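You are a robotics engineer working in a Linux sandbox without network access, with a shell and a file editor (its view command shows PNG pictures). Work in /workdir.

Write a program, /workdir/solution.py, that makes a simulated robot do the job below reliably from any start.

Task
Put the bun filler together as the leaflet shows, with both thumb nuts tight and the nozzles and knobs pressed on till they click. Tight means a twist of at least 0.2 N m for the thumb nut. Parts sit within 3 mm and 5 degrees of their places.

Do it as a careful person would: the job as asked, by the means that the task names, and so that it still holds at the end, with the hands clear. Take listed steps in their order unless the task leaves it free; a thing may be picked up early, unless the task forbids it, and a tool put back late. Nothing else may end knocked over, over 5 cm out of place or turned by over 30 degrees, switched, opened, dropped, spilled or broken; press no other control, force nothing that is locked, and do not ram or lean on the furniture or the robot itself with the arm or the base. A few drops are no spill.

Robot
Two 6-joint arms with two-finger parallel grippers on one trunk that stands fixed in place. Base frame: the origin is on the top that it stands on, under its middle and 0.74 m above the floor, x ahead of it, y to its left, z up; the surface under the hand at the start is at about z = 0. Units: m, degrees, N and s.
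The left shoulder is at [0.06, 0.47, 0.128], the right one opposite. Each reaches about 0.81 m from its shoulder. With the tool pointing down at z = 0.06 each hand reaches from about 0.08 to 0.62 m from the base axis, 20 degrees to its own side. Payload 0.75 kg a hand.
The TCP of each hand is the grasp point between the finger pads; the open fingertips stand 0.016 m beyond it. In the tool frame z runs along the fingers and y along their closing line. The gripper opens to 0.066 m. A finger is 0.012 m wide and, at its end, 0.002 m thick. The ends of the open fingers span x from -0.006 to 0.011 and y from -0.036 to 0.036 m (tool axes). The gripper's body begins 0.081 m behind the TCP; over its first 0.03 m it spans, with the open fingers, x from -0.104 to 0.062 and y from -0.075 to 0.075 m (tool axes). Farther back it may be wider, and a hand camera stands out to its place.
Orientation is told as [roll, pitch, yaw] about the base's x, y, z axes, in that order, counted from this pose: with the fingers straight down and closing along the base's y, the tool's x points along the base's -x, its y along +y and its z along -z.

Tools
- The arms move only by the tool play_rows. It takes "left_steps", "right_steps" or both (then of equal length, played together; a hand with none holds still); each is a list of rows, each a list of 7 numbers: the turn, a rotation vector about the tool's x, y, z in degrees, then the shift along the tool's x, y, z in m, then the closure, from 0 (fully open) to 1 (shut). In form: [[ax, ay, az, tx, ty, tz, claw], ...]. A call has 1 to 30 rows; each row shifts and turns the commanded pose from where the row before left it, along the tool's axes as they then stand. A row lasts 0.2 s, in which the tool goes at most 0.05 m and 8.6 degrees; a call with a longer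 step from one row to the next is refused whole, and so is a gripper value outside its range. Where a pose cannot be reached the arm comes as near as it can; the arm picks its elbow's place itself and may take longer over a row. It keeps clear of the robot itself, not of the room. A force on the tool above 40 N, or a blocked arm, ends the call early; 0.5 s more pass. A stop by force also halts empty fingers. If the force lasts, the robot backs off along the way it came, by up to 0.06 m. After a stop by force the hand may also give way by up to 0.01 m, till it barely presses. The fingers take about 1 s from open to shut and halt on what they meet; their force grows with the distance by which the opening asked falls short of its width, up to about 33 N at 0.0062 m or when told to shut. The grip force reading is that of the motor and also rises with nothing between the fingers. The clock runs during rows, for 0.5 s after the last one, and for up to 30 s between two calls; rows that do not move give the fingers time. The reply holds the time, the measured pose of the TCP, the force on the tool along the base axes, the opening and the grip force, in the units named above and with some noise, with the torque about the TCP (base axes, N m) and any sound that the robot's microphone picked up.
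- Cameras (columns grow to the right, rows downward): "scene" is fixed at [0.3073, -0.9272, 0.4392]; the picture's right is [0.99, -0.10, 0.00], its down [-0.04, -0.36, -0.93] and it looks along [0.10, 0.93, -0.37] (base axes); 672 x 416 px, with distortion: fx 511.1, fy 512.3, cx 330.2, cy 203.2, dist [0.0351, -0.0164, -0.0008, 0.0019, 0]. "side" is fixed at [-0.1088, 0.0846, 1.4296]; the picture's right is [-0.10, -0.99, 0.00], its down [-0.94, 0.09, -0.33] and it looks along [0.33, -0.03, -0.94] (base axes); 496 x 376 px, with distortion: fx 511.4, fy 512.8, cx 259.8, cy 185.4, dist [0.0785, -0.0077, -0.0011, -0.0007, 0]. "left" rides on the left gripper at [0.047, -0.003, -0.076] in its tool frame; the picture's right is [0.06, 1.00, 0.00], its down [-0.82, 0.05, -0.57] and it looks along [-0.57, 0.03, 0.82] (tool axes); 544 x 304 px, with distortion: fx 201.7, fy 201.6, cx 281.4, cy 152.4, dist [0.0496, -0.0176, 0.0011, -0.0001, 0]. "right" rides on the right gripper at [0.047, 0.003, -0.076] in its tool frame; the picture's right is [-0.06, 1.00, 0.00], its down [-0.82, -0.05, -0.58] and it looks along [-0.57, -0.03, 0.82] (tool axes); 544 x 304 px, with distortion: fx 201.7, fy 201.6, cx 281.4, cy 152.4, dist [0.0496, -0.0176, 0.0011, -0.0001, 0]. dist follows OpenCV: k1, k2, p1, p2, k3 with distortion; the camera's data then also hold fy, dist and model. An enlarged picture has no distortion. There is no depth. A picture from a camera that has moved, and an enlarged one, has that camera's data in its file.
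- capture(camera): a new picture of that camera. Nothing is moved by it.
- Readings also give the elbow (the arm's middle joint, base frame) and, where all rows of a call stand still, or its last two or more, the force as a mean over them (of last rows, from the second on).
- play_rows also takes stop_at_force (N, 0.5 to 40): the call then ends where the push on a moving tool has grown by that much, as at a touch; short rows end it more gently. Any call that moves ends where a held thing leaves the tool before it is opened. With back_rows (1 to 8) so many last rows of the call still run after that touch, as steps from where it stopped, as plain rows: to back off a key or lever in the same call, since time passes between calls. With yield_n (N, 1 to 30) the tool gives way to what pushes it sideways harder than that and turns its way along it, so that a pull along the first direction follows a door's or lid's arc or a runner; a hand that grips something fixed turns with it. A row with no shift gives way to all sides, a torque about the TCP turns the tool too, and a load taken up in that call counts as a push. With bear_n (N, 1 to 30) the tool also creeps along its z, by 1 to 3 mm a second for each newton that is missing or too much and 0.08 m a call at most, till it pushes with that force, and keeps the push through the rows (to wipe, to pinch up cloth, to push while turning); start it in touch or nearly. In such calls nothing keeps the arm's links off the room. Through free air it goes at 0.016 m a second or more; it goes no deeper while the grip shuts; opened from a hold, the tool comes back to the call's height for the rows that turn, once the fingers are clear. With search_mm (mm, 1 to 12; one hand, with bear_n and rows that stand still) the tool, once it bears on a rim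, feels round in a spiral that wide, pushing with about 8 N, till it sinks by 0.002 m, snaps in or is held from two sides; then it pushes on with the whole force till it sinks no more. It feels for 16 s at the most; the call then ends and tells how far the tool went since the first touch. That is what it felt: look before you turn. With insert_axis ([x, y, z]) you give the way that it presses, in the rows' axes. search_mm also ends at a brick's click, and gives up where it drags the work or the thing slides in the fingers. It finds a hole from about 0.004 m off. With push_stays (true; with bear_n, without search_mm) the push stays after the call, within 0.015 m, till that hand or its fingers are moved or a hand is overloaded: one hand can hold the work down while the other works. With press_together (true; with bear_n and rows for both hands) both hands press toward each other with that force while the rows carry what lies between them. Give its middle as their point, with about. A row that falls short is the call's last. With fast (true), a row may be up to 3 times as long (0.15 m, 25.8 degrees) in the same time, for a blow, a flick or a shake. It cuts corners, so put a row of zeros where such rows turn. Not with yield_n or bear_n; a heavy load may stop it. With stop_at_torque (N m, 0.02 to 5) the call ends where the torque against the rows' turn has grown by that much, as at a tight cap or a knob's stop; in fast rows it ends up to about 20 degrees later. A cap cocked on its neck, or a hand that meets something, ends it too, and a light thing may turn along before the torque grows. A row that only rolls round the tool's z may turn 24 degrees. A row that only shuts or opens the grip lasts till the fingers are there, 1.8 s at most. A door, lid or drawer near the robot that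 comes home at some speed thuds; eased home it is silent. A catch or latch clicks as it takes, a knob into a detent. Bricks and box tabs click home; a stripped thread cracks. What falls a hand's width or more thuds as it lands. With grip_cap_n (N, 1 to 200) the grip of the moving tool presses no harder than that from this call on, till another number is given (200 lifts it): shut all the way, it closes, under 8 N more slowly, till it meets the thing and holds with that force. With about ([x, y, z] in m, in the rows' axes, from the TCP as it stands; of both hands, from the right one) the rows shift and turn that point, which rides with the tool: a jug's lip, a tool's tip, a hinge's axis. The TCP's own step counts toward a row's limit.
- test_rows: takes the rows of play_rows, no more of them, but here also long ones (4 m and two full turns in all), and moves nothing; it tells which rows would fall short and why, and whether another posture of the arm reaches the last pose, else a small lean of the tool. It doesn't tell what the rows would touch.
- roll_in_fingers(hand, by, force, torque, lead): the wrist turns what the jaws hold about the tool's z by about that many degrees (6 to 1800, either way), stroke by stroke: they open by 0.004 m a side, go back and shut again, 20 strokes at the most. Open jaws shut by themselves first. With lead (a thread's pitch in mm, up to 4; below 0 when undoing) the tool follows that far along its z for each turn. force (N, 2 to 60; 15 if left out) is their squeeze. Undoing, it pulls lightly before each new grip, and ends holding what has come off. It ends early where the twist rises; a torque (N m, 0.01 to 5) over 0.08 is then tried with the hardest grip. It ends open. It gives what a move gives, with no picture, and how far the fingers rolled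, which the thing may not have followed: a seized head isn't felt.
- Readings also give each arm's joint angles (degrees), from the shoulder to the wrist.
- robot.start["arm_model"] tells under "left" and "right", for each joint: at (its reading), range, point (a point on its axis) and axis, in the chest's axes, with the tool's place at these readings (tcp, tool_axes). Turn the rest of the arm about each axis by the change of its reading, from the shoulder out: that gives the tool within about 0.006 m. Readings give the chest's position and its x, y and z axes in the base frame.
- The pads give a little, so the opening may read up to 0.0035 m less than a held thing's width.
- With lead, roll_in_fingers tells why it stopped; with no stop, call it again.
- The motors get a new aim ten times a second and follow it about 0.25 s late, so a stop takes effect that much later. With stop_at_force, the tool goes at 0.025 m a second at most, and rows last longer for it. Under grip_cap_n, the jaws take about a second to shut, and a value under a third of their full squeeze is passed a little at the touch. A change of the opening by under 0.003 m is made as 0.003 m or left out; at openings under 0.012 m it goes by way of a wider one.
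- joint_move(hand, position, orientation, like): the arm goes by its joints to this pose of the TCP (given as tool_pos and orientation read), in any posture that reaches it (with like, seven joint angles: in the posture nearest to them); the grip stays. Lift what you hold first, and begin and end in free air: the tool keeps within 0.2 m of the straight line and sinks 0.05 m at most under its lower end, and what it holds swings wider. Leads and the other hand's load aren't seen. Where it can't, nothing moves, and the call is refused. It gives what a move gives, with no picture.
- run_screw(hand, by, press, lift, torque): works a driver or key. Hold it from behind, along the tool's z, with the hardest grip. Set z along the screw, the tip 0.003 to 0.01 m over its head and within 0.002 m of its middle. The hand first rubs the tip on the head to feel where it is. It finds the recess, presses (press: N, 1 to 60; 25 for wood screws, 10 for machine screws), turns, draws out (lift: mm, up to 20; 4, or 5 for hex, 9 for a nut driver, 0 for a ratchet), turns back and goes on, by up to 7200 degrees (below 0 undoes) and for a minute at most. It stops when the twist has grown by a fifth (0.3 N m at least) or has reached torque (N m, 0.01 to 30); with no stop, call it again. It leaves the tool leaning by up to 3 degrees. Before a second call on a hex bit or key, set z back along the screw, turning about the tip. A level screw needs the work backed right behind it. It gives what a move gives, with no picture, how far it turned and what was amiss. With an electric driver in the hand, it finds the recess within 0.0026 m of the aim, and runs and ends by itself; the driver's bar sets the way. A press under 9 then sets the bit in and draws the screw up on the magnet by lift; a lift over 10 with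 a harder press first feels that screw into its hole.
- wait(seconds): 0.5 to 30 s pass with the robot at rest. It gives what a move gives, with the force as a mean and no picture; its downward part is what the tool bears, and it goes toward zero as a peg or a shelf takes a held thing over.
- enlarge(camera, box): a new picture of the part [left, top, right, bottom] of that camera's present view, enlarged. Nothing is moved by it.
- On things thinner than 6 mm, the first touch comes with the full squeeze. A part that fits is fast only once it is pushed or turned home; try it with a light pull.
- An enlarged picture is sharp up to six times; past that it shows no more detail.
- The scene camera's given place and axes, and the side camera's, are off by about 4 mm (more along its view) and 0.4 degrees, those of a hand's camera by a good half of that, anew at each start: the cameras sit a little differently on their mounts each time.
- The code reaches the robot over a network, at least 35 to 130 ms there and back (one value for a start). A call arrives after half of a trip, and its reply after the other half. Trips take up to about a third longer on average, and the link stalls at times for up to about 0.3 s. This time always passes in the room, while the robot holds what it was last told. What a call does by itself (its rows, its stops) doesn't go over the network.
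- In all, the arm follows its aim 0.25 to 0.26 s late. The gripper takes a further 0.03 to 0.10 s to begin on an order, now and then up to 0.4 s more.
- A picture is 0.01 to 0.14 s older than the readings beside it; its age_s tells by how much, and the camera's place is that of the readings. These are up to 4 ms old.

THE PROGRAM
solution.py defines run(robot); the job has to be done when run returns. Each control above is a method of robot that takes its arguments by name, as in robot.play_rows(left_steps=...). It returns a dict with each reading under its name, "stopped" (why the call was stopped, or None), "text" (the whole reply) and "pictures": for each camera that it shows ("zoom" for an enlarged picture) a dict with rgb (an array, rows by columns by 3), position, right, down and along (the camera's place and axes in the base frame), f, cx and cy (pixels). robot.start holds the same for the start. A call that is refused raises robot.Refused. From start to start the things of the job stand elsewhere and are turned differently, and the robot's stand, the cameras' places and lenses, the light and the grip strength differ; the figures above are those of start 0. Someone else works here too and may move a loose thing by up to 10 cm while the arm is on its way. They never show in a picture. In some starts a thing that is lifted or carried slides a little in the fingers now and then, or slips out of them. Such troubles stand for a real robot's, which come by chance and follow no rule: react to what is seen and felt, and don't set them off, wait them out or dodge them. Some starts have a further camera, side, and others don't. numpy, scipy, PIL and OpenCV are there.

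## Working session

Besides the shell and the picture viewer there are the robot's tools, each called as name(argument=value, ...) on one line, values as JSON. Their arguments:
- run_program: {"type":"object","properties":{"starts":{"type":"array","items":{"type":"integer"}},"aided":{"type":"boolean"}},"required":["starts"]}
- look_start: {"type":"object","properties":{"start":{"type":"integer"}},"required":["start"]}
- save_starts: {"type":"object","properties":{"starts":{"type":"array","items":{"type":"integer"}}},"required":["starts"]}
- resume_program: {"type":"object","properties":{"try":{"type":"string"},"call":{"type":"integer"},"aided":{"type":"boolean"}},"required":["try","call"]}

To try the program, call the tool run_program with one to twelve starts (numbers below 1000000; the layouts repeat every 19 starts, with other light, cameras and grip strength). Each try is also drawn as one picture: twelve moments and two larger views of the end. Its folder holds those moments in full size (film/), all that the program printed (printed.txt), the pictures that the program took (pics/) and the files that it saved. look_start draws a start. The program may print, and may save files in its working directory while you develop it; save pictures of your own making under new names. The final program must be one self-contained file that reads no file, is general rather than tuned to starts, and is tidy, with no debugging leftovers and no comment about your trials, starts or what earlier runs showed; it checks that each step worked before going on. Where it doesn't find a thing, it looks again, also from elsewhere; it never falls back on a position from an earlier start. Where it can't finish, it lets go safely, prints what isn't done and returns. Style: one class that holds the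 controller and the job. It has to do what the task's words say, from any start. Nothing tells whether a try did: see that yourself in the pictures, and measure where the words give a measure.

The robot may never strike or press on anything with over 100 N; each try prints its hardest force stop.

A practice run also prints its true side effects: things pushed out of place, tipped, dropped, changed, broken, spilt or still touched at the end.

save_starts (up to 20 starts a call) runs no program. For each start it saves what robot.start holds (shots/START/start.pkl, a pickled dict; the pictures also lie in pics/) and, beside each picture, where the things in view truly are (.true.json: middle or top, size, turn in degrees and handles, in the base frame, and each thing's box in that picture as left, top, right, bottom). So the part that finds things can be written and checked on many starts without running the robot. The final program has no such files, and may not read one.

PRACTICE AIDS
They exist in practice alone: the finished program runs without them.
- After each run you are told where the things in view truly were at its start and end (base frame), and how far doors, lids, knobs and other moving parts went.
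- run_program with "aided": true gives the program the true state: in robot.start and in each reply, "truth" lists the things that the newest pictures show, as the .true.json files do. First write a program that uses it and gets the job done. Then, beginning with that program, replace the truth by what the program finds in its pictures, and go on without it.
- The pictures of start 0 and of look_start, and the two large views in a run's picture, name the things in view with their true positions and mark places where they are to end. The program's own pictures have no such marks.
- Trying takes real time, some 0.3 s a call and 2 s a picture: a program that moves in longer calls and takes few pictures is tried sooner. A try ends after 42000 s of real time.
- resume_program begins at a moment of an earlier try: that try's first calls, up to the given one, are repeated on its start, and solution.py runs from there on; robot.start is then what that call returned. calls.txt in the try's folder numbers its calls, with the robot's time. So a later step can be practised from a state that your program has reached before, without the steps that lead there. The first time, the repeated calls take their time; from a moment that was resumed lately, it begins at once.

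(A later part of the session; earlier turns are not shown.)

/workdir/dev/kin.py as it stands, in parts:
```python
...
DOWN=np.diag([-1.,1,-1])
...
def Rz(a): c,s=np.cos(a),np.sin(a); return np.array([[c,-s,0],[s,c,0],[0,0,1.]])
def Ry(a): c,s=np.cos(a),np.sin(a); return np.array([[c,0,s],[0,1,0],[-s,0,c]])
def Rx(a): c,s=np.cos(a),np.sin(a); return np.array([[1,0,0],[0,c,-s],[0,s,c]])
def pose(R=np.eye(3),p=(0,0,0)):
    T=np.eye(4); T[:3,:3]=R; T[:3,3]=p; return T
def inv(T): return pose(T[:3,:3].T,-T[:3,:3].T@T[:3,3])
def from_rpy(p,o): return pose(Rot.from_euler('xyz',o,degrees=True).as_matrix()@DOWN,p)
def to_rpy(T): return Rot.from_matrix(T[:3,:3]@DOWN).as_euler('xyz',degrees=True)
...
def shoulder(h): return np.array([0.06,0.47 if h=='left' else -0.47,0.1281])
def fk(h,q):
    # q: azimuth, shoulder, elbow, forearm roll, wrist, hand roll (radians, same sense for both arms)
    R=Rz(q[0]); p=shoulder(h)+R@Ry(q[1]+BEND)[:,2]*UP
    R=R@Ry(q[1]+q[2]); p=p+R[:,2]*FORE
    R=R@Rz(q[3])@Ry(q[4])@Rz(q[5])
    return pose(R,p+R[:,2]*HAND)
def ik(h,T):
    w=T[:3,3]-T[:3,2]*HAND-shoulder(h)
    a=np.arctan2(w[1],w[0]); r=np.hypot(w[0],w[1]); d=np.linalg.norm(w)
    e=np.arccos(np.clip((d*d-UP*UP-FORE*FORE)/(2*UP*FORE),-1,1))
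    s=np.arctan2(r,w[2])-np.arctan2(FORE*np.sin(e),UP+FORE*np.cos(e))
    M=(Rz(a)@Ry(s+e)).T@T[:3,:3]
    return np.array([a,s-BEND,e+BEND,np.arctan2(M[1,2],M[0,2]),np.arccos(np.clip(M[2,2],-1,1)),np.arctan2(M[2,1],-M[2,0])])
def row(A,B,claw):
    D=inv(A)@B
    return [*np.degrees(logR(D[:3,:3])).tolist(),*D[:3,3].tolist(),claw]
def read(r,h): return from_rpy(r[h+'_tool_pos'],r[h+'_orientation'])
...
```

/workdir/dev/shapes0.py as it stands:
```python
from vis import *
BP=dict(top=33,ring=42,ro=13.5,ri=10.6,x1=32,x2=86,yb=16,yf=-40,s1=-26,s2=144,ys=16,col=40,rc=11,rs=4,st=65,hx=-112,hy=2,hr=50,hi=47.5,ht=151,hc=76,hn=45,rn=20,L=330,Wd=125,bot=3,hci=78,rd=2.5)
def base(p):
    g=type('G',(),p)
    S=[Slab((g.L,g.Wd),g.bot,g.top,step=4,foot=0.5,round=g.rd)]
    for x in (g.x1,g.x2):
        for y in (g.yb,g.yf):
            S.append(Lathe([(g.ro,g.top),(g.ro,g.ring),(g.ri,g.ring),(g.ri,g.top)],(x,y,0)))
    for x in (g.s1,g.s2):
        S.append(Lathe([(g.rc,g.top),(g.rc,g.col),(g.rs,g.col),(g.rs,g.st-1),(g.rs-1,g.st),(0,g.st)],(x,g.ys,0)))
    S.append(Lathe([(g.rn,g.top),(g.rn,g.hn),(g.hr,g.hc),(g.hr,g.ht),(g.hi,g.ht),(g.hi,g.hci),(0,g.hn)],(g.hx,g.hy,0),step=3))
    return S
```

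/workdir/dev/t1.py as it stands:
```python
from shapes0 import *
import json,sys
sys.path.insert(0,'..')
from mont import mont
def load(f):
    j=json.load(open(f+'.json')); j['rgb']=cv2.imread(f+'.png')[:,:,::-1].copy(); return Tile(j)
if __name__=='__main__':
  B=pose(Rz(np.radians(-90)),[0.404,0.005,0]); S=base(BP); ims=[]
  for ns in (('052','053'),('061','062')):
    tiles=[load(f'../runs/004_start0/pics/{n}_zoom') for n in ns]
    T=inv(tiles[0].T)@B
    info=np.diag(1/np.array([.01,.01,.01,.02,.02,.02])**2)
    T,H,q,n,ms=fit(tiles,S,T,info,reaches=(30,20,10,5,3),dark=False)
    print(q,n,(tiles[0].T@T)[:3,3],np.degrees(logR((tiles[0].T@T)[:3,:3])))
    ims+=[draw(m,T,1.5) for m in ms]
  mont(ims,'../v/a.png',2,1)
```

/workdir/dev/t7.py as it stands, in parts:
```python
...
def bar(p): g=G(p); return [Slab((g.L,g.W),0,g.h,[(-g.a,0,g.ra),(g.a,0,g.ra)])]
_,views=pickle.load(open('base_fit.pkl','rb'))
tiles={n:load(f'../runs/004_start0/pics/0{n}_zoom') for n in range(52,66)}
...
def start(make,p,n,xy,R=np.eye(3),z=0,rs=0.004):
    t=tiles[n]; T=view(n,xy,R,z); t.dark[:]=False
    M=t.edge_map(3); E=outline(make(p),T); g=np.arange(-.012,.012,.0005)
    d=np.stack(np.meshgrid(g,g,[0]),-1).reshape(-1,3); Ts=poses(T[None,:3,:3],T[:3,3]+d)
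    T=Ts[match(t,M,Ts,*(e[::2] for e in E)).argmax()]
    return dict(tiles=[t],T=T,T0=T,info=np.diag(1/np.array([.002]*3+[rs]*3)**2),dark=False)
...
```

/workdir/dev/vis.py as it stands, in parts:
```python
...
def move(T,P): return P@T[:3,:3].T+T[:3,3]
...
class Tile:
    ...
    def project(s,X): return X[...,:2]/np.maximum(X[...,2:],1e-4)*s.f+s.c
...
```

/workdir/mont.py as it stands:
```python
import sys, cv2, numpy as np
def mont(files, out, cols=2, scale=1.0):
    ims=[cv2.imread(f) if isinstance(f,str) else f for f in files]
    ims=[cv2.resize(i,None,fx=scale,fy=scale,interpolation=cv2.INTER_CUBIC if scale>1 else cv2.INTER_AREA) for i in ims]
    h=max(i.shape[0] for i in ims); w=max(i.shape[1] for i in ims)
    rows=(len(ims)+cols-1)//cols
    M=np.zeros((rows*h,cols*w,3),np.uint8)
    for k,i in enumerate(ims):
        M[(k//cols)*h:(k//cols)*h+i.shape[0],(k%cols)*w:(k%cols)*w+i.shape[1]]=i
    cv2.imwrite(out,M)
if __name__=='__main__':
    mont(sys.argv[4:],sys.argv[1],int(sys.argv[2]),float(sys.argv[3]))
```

View /workdir/v/a.png

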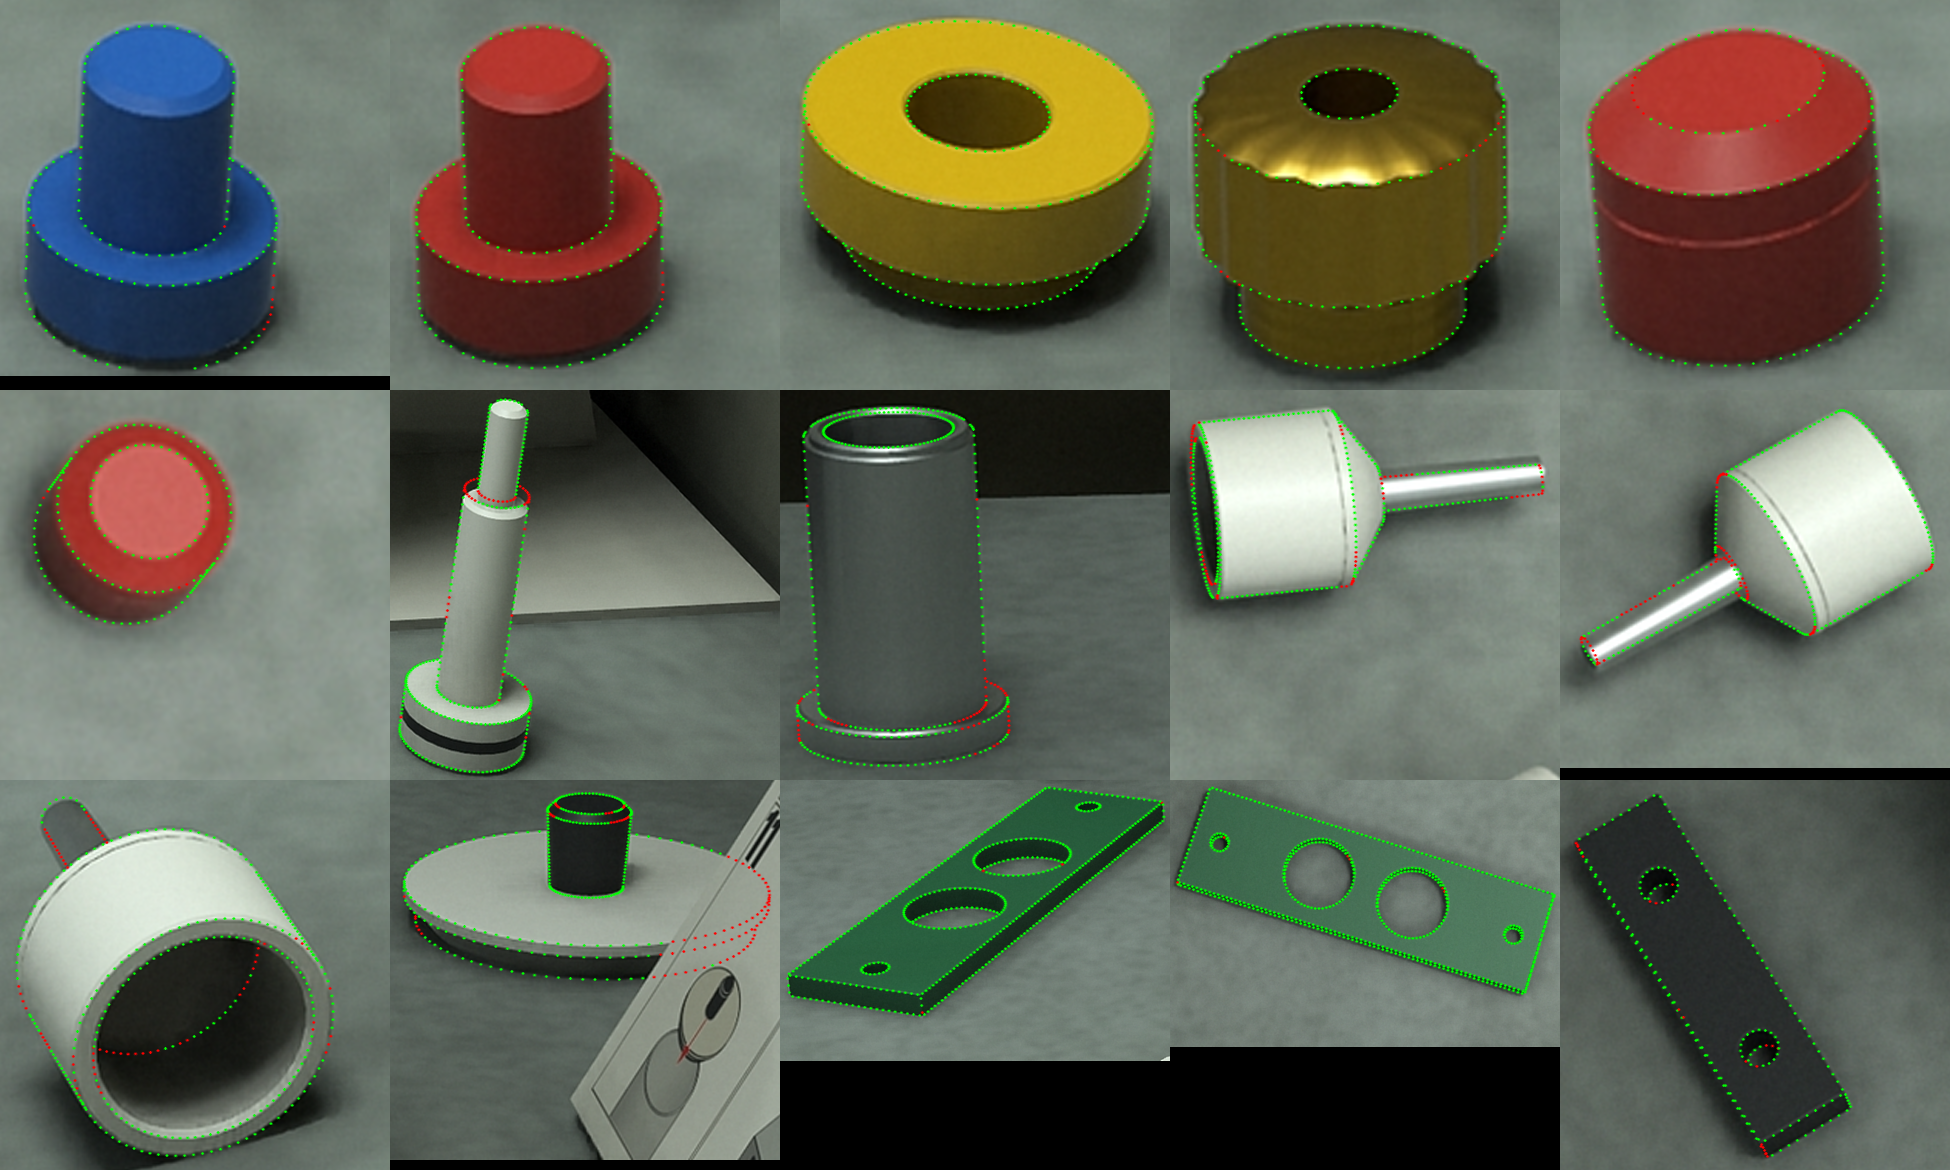

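```bash
cd /workdir; cat > dev/simple.py <<'EOF'
from kin import *
import pickle
def tool(h,p,tilt=0,yaw=0,roll=0):
    d=np.array(p)-shoulder(h); a=np.arctan2(d[1],d[0])
    return pose(Rz(a)@Ry(-np.radians(tilt))@Rx(np.radians(roll))@Rz(np.radians(yaw))@DOWN,p)
class S:
    def __init__(s,robot): s.robot=robot; s.log=[]; s.cmd={}; s.claw={'left':0,'right':0}
    def jm(s,h,T):
        s.r=s.robot.joint_move(hand=h, position=T[:3,3].tolist(), orientation=to_rpy(T).tolist()); s.cmd[h]=T; return s.r
    def go(s,h,T):
        a,b=ik(h,s.cmd[h]),ik(h,T); n=int(np.ceil(max(np.abs(b-a).max()/np.radians(4),np.linalg.norm(T[:3,3]-s.cmd[h][:3,3])/0.03,1)))
        rows=[]
        for k in range(1,n+1):
            U=fk(h,a+(b-a)*k/n); rows.append(row(s.cmd[h],U,s.claw[h])); s.cmd[h]=U
        for i in range(0,n,30): r=s.robot.play_rows(**{h+'_steps':rows[i:i+30]})
        if r['stopped']: print(r['stopped'])
        s.r=s.robot.play_rows(**{h+'_steps':[[0,0,0,0,0,0,s.claw[h]]]*2})
        return s.r
    def grip(s,h,c):
        s.claw[h]=c; s.r=s.robot.play_rows(**{h+'_steps':[[0,0,0,0,0,0,c]]*2}); return s.r
    def shoot(s,cam,tag,boxes):
        P=[s.robot.enlarge(camera=cam,box=list(b))['pictures']['zoom'] for b in boxes]
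        s.log.append(dict(tag=tag,cam=cam,cmd=dict(s.cmd),r={k:v for k,v in s.r.items() if k!='text'},P=P))
    def zoom(s,cam,p,z,tag):
        P=s.robot.start['pictures'][cam]
        d=np.array(p)-P['position']; u=P['cx']+P['f']*d@P['right']/(d@P['along']); v=P['cy']+P['f']*d@P['down']/(d@P['along'])
        H,W=P['rgb'].shape[:2]; w=W/z/2; h=H/z/2
        s.shoot(cam,tag,[[max(0,u-w),max(0,v-h),min(W,u+w),min(H,v+h)]])
    def save(s): pickle.dump(s.log,open('log.pkl','wb'))
EOF
cat > solution.py <<'EOF'
import sys; sys.path.insert(0,'/workdir/dev')
from simple import *
def run(robot):
    s=S(robot)
    s.jm('left',tool('left',[0.3,0.45,0.28])); s.jm('right',tool('right',[0.3,-0.3,0.28]))
    p=np.array([0.36,-0.15,0.16])
    for yaw in (0,90,45):
        s.go('right',from_rpy(p,[0,0,yaw]))
        s.zoom('scene',p+[0,0,0.09],1.9,'grip'); s.zoom('scene',p+[0,0,0.03],4.5,'finger')
    s.go('right',from_rpy(p,[0,0,90]))
    for c in (0,0.3,0.6,0.8,1.0):
        r=s.grip('right',c); print(c,r['right_gripper_width'],r['right_gripper_force'],r['time_s'])
        s.shoot('right','hand',[(0,0,544,304),(190,60,370,160)]); s.zoom('scene',p+[0,0,0.03],4.5,'finger')
    s.grip('right',0)
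    s.go('right',from_rpy([0.3,-0.3,0.28],[0,0,0]))
    s.go('right',from_rpy([0.3,-0.3,0.28],[0,0,0])@pose(Ry(np.radians(-80))))
    s.zoom('side',[0.25,-0.3,0.28],3,'top')
    s.save()
EOF
```

```text
(no output)
```

run_program(starts=[0], aided=true)

```text
start 0: the program ran to its end; ended at 42 s after 42 calls; force stops 0; side effects: none; picture: runs/007_start0/film.png
truly, at the start (base frame, m): filler base middle [0.404, 0.005, 0.076], turned -90.0 degrees; inlet valve middle [0.282, 0.111, 0.011], turned -2.0 degrees; outlet valve middle [0.475, -0.188, 0.011], turned 172.0 degrees; pump barrel middle [0.193, 0.233, 0.035], turned -137.0 degrees; piston middle [0.638, -0.284, 0.044], turned 81.0 degrees; rod guide middle [0.47, -0.263, 0.008], turned 119.0 degrees; inlet valve middle [0.323, -0.285, 0.011], turned 68.0 degrees; outlet valve middle [0.444, -0.332, 0.011], turned -169.0 degrees; pump barrel middle [0.245, 0.395, 0.035], turned -36.0 degrees; piston middle [0.156, -0.262, 0.044], turned -156.0 degrees; rod guide middle [0.513, -0.074, 0.008], turned -97.0 degrees; clamp plate middle [0.17, 0.075, 0.005], turned 67.0 degrees; push bar middle [0.381, 0.266, 0.007], turned -153.0 degrees; hopper lid middle [0.585, 0.338, 0.018], turned 109.0 degrees; thumb nut middle [0.34, -0.228, 0.011], turned 26.0 degrees; nozzle middle [0.169, -0.168, 0.018], turned 114.0 degrees
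truly, at the end (base frame, m): filler base middle [0.404, 0.005, 0.076], turned -90.0 degrees; inlet valve middle [0.282, 0.111, 0.011], turned -2.0 degrees; outlet valve middle [0.475, -0.188, 0.011], turned 172.0 degrees; pump barrel middle [0.193, 0.233, 0.035], turned -137.0 degrees; piston middle [0.638, -0.284, 0.044], turned 81.0 degrees; rod guide middle [0.47, -0.263, 0.008], turned 119.0 degrees; inlet valve middle [0.323, -0.285, 0.011], turned 68.0 degrees; outlet valve middle [0.444, -0.332, 0.011], turned -169.0 degrees; pump barrel middle [0.245, 0.395, 0.035], turned -36.0 degrees; piston middle [0.156, -0.262, 0.044], turned -156.0 degrees; rod guide middle [0.513, -0.074, 0.008], turned -97.0 degrees; clamp plate middle [0.17, 0.075, 0.005], turned 67.0 degrees; push bar middle [0.381, 0.266, 0.007], turned -153.0 degrees; hopper lid middle [0.585, 0.338, 0.018], turned 109.0 degrees; thumb nut middle [0.34, -0.228, 0.011], turned 26.0 degrees; nozzle middle [0.169, -0.168, 0.018], turned 114.0 degrees
0 0.066 0.0 22.8
0.3 0.046 0.0 24.2
0.6 0.026 0.1 25.6
0.8 0.013 0.0 27.0
1.0 0.0 25.8 28.4
```

```bash
cd /workdir/dev; cat > t8.py <<'EOF'
from vis import *
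from t1 import mont
import pickle
L=pickle.load(open('../runs/007_start0/log.pkl','rb'))
_,views=pickle.load(open('base_fit.pkl','rb'))
B=pose(Rz(np.radians(-90)),[0.404,0.005,0])
dq=np.radians([-0.9,-0.05,-0.1,3.25,-0.9,2.05])
ims=[]
def gamma(im): return np.ascontiguousarray((255*(im[:,:,::-1]/255.)**0.5).astype(np.uint8))
for k,(i,ax) in enumerate(((0,0),(2,1),(1,0),(3,1))):
    l=L[i]; t=Tile(l['P'][0]); Tt=fk('right',ik('right',read(l['r'],'right'))+dq); T=views[0]['T']@inv(B)@Tt
    sc=1.45; im=cv2.resize(gamma(t.rgb),None,fx=sc,fy=sc,interpolation=cv2.INTER_CUBIC)
    st=20 if k<2 else 10; E=np.eye(3)
    def P(a,z): return tuple(((t.project(move(T,(E[ax]*a+E[2]*z)/1000))+.5)*sc).astype(int))
    for a in range(-140,141,st):
        cv2.line(im,P(a,20),P(a,-240),(0,255,255) if a==0 else (0,160,0),1); cv2.putText(im,str(a),P(a,30),0,0.35,(0,0,255))
    for z in range(-240,21,st):
        cv2.line(im,P(-140,z),P(140,z),(0,255,255) if z==0 else (0,160,0),1); cv2.putText(im,str(z),P(100 if k<2 else 80,z),0,0.4,(0,0,255))
    ims.append(im)
mont(ims,'../v/a.png',2,1)
ims=[]
for l in L[6:]: ims+=[gamma(p['rgb']) for p in l['P']]
mont(ims[:3]+ims[6:9]+ims[12:],'../v/b.png',3,0.9)
EOF
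python3 t8.py
```

```text
(no output)
```

View /workdir/v/a.png

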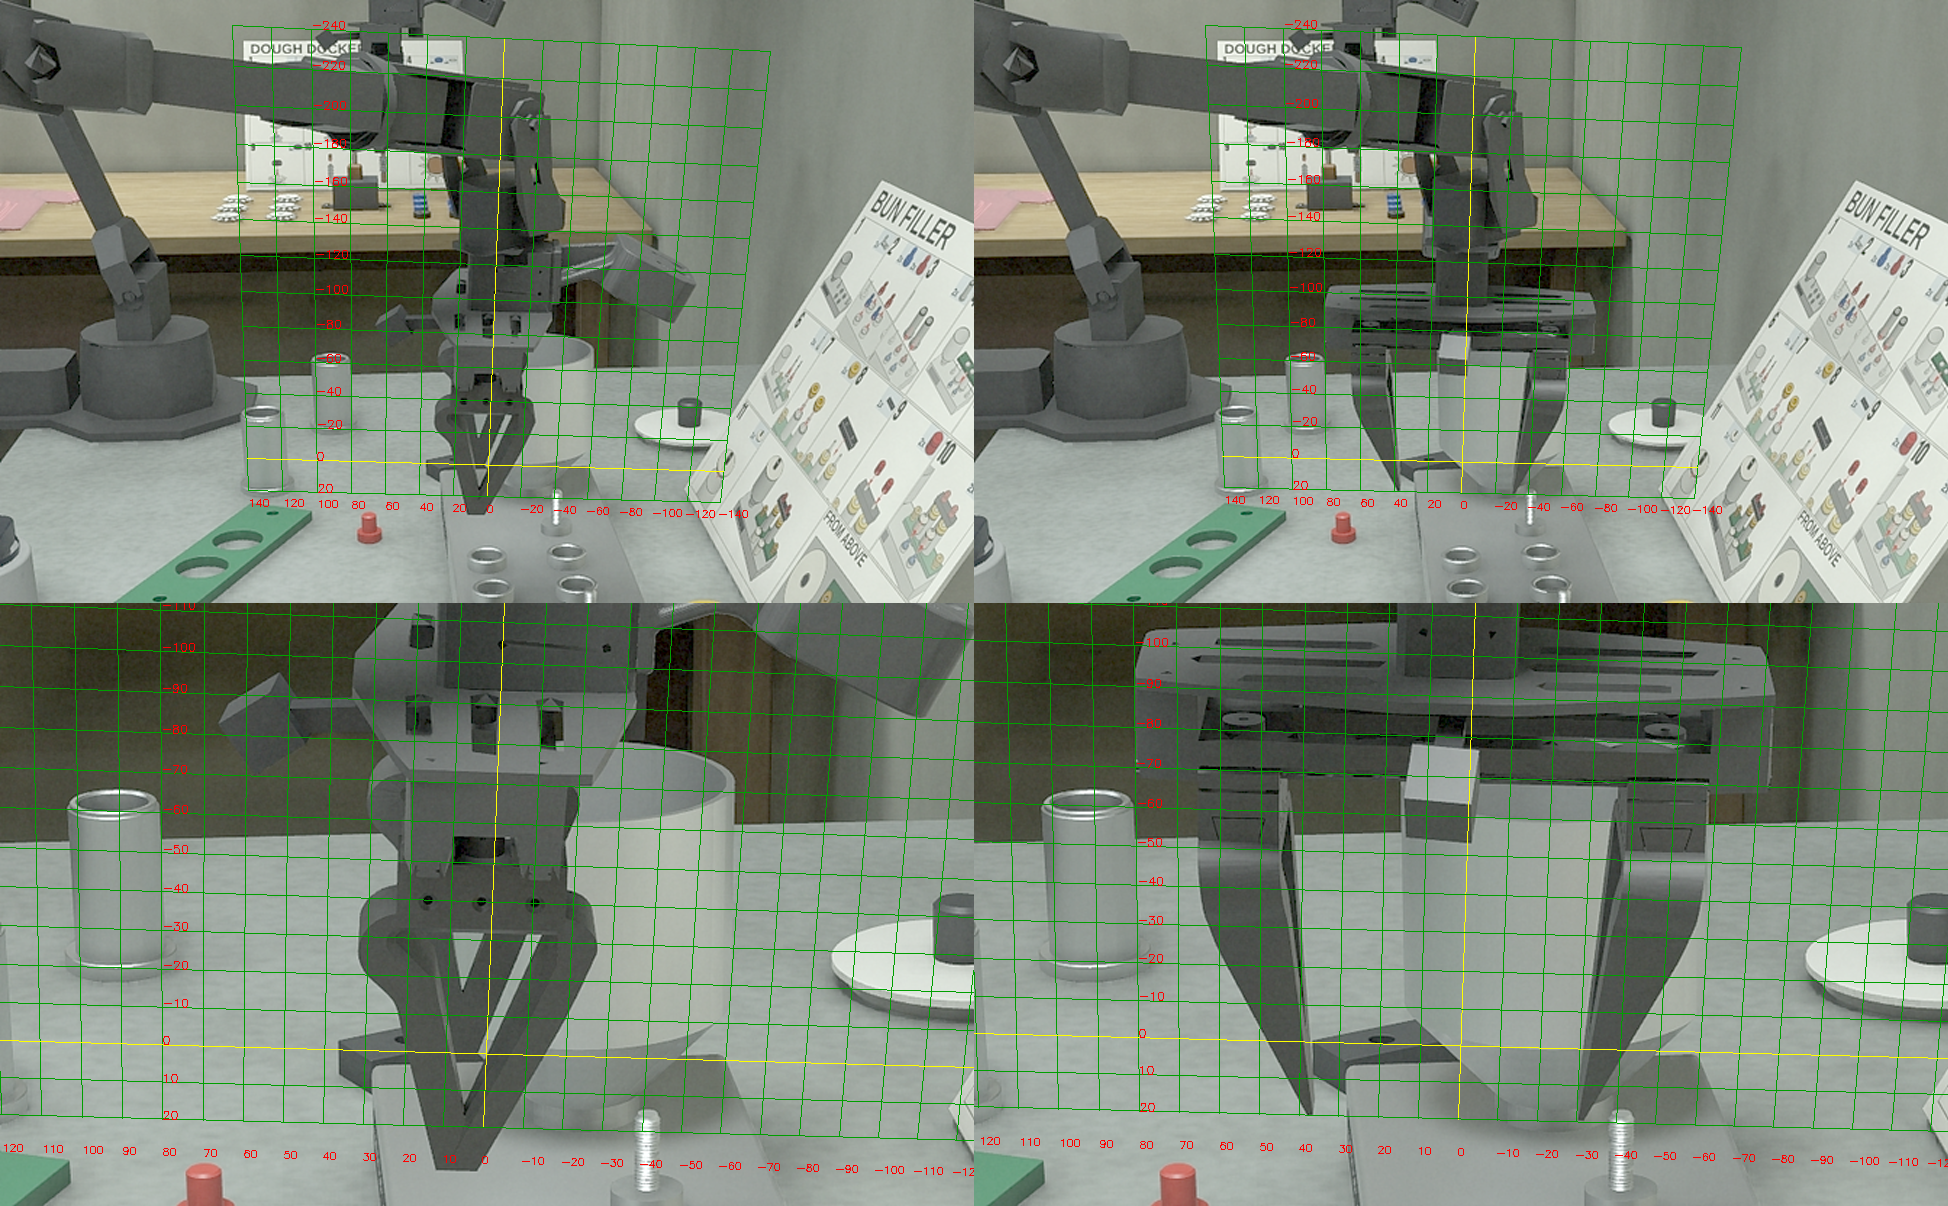

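View /workdir/v/b.png

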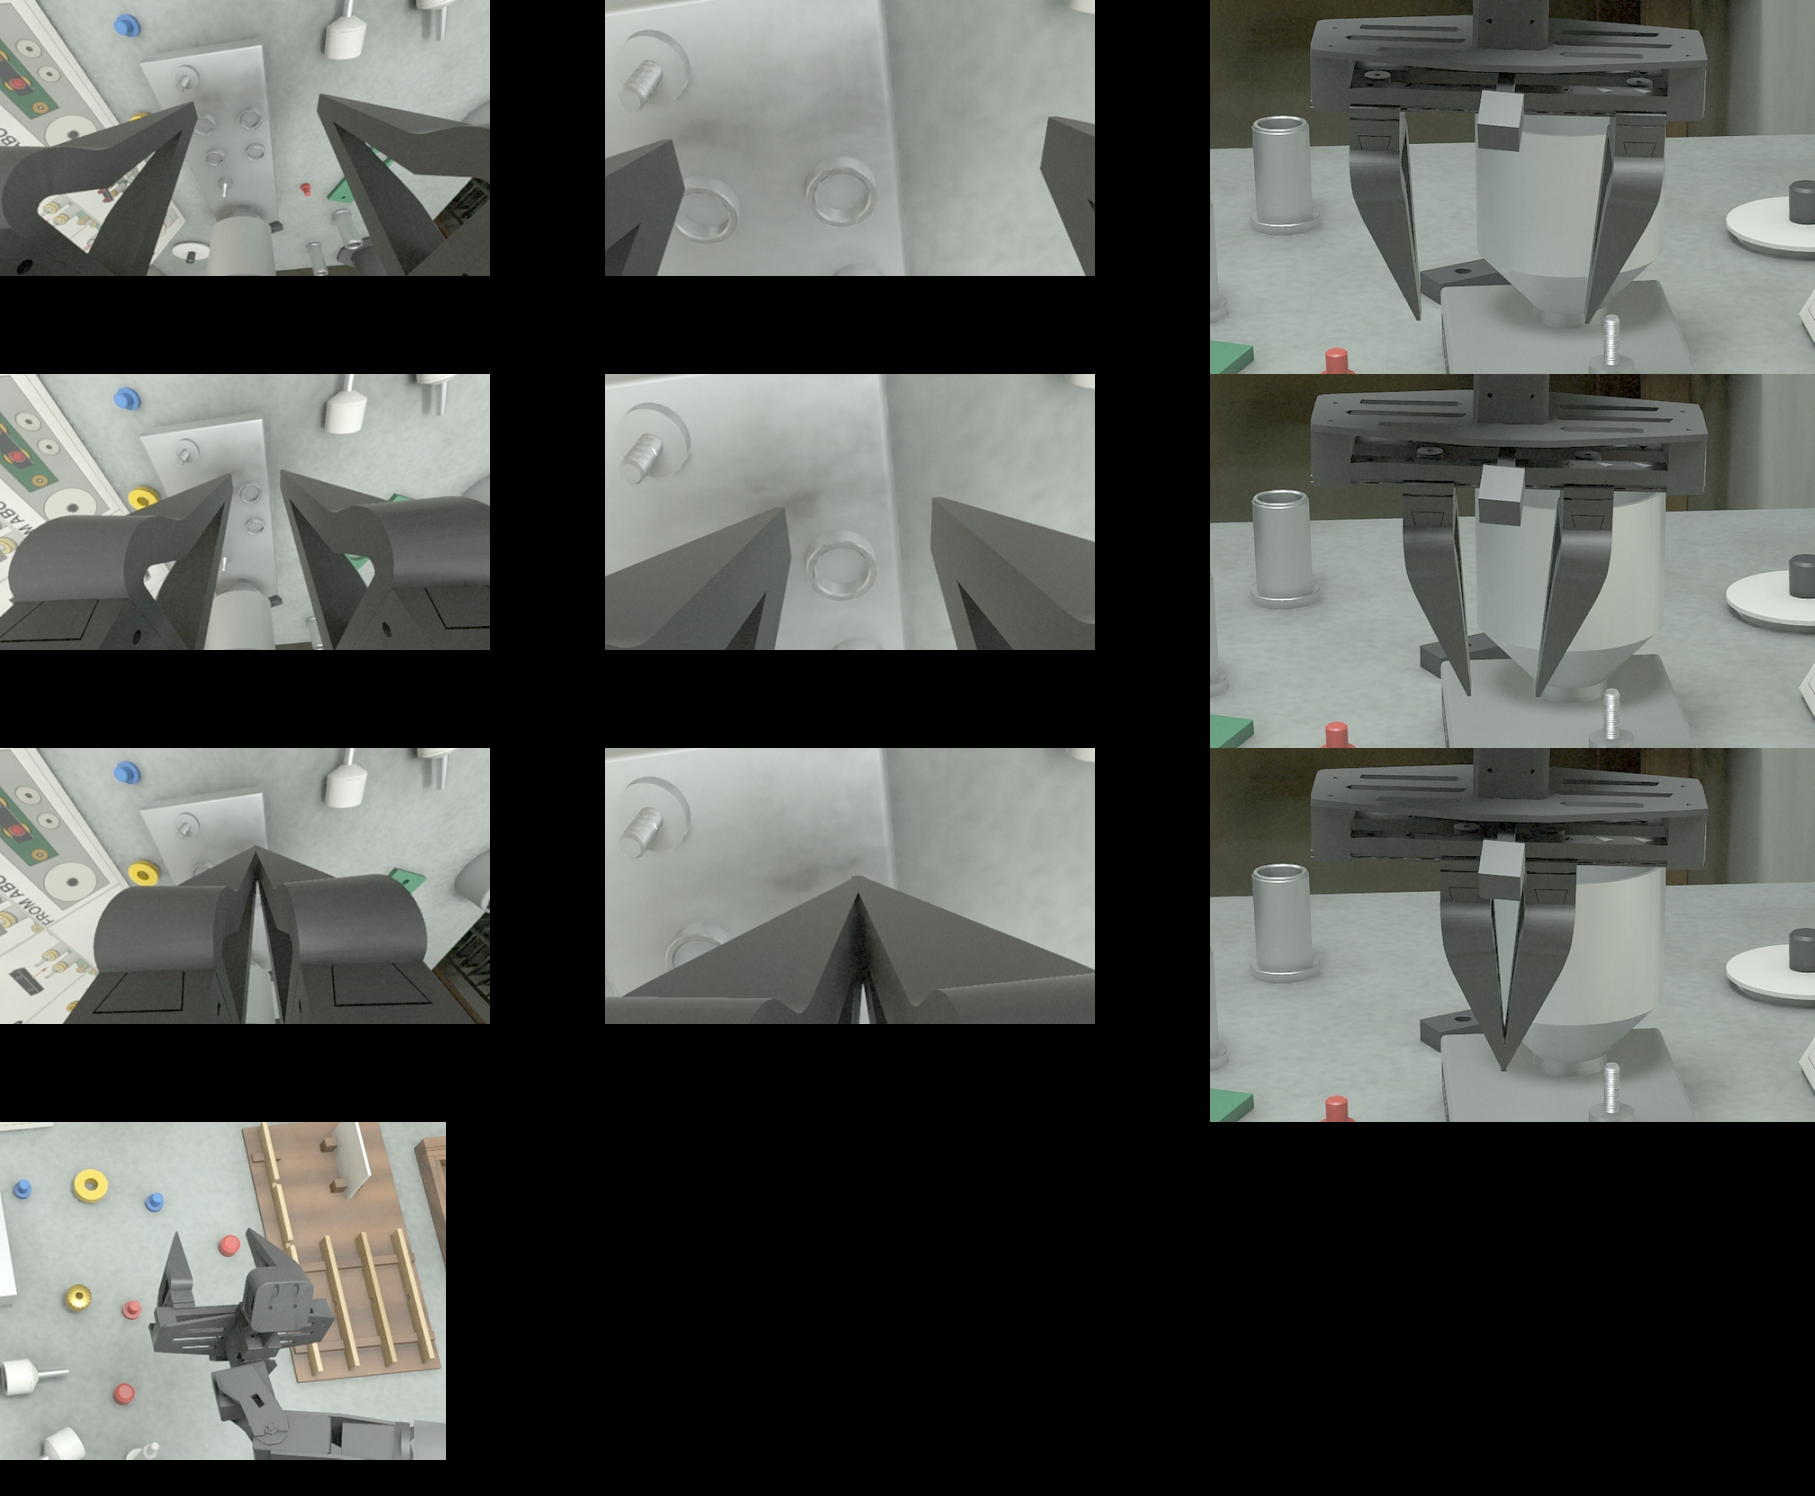

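```bash
cd /workdir; ls; ls dev runs v | head -120; wc -l dev/*.py
```

```text
dev
mont.py
pics
runs
shots
solution.py
start0
v
dev:
__pycache__
base_fit.pkl
base_fit2.pkl
base_p.pkl
bundle.py
kin.py
obs.pkl
plot.py
shapes0.py
shapes1.py
simple.py
t1.py
t2.py
t3.py
t4.py
t5.py
t6.py
t7.py
t8.py
vis.py

runs:
002_start1
003_start0
004_start0
005_start0
005_start21
006_start0
006_start19
006_start3
007_start0

v:
a.png
b.png
c.png
   40 dev/bundle.py
   38 dev/kin.py
   25 dev/plot.py
   12 dev/shapes0.py
    5 dev/shapes1.py
   29 dev/simple.py
   16 dev/t1.py
   14 dev/t2.py
   33 dev/t3.py
   19 dev/t4.py
   10 dev/t5.py
   35 dev/t6.py
   53 dev/t7.py
   23 dev/t8.py
  187 dev/vis.py
  539 total
```

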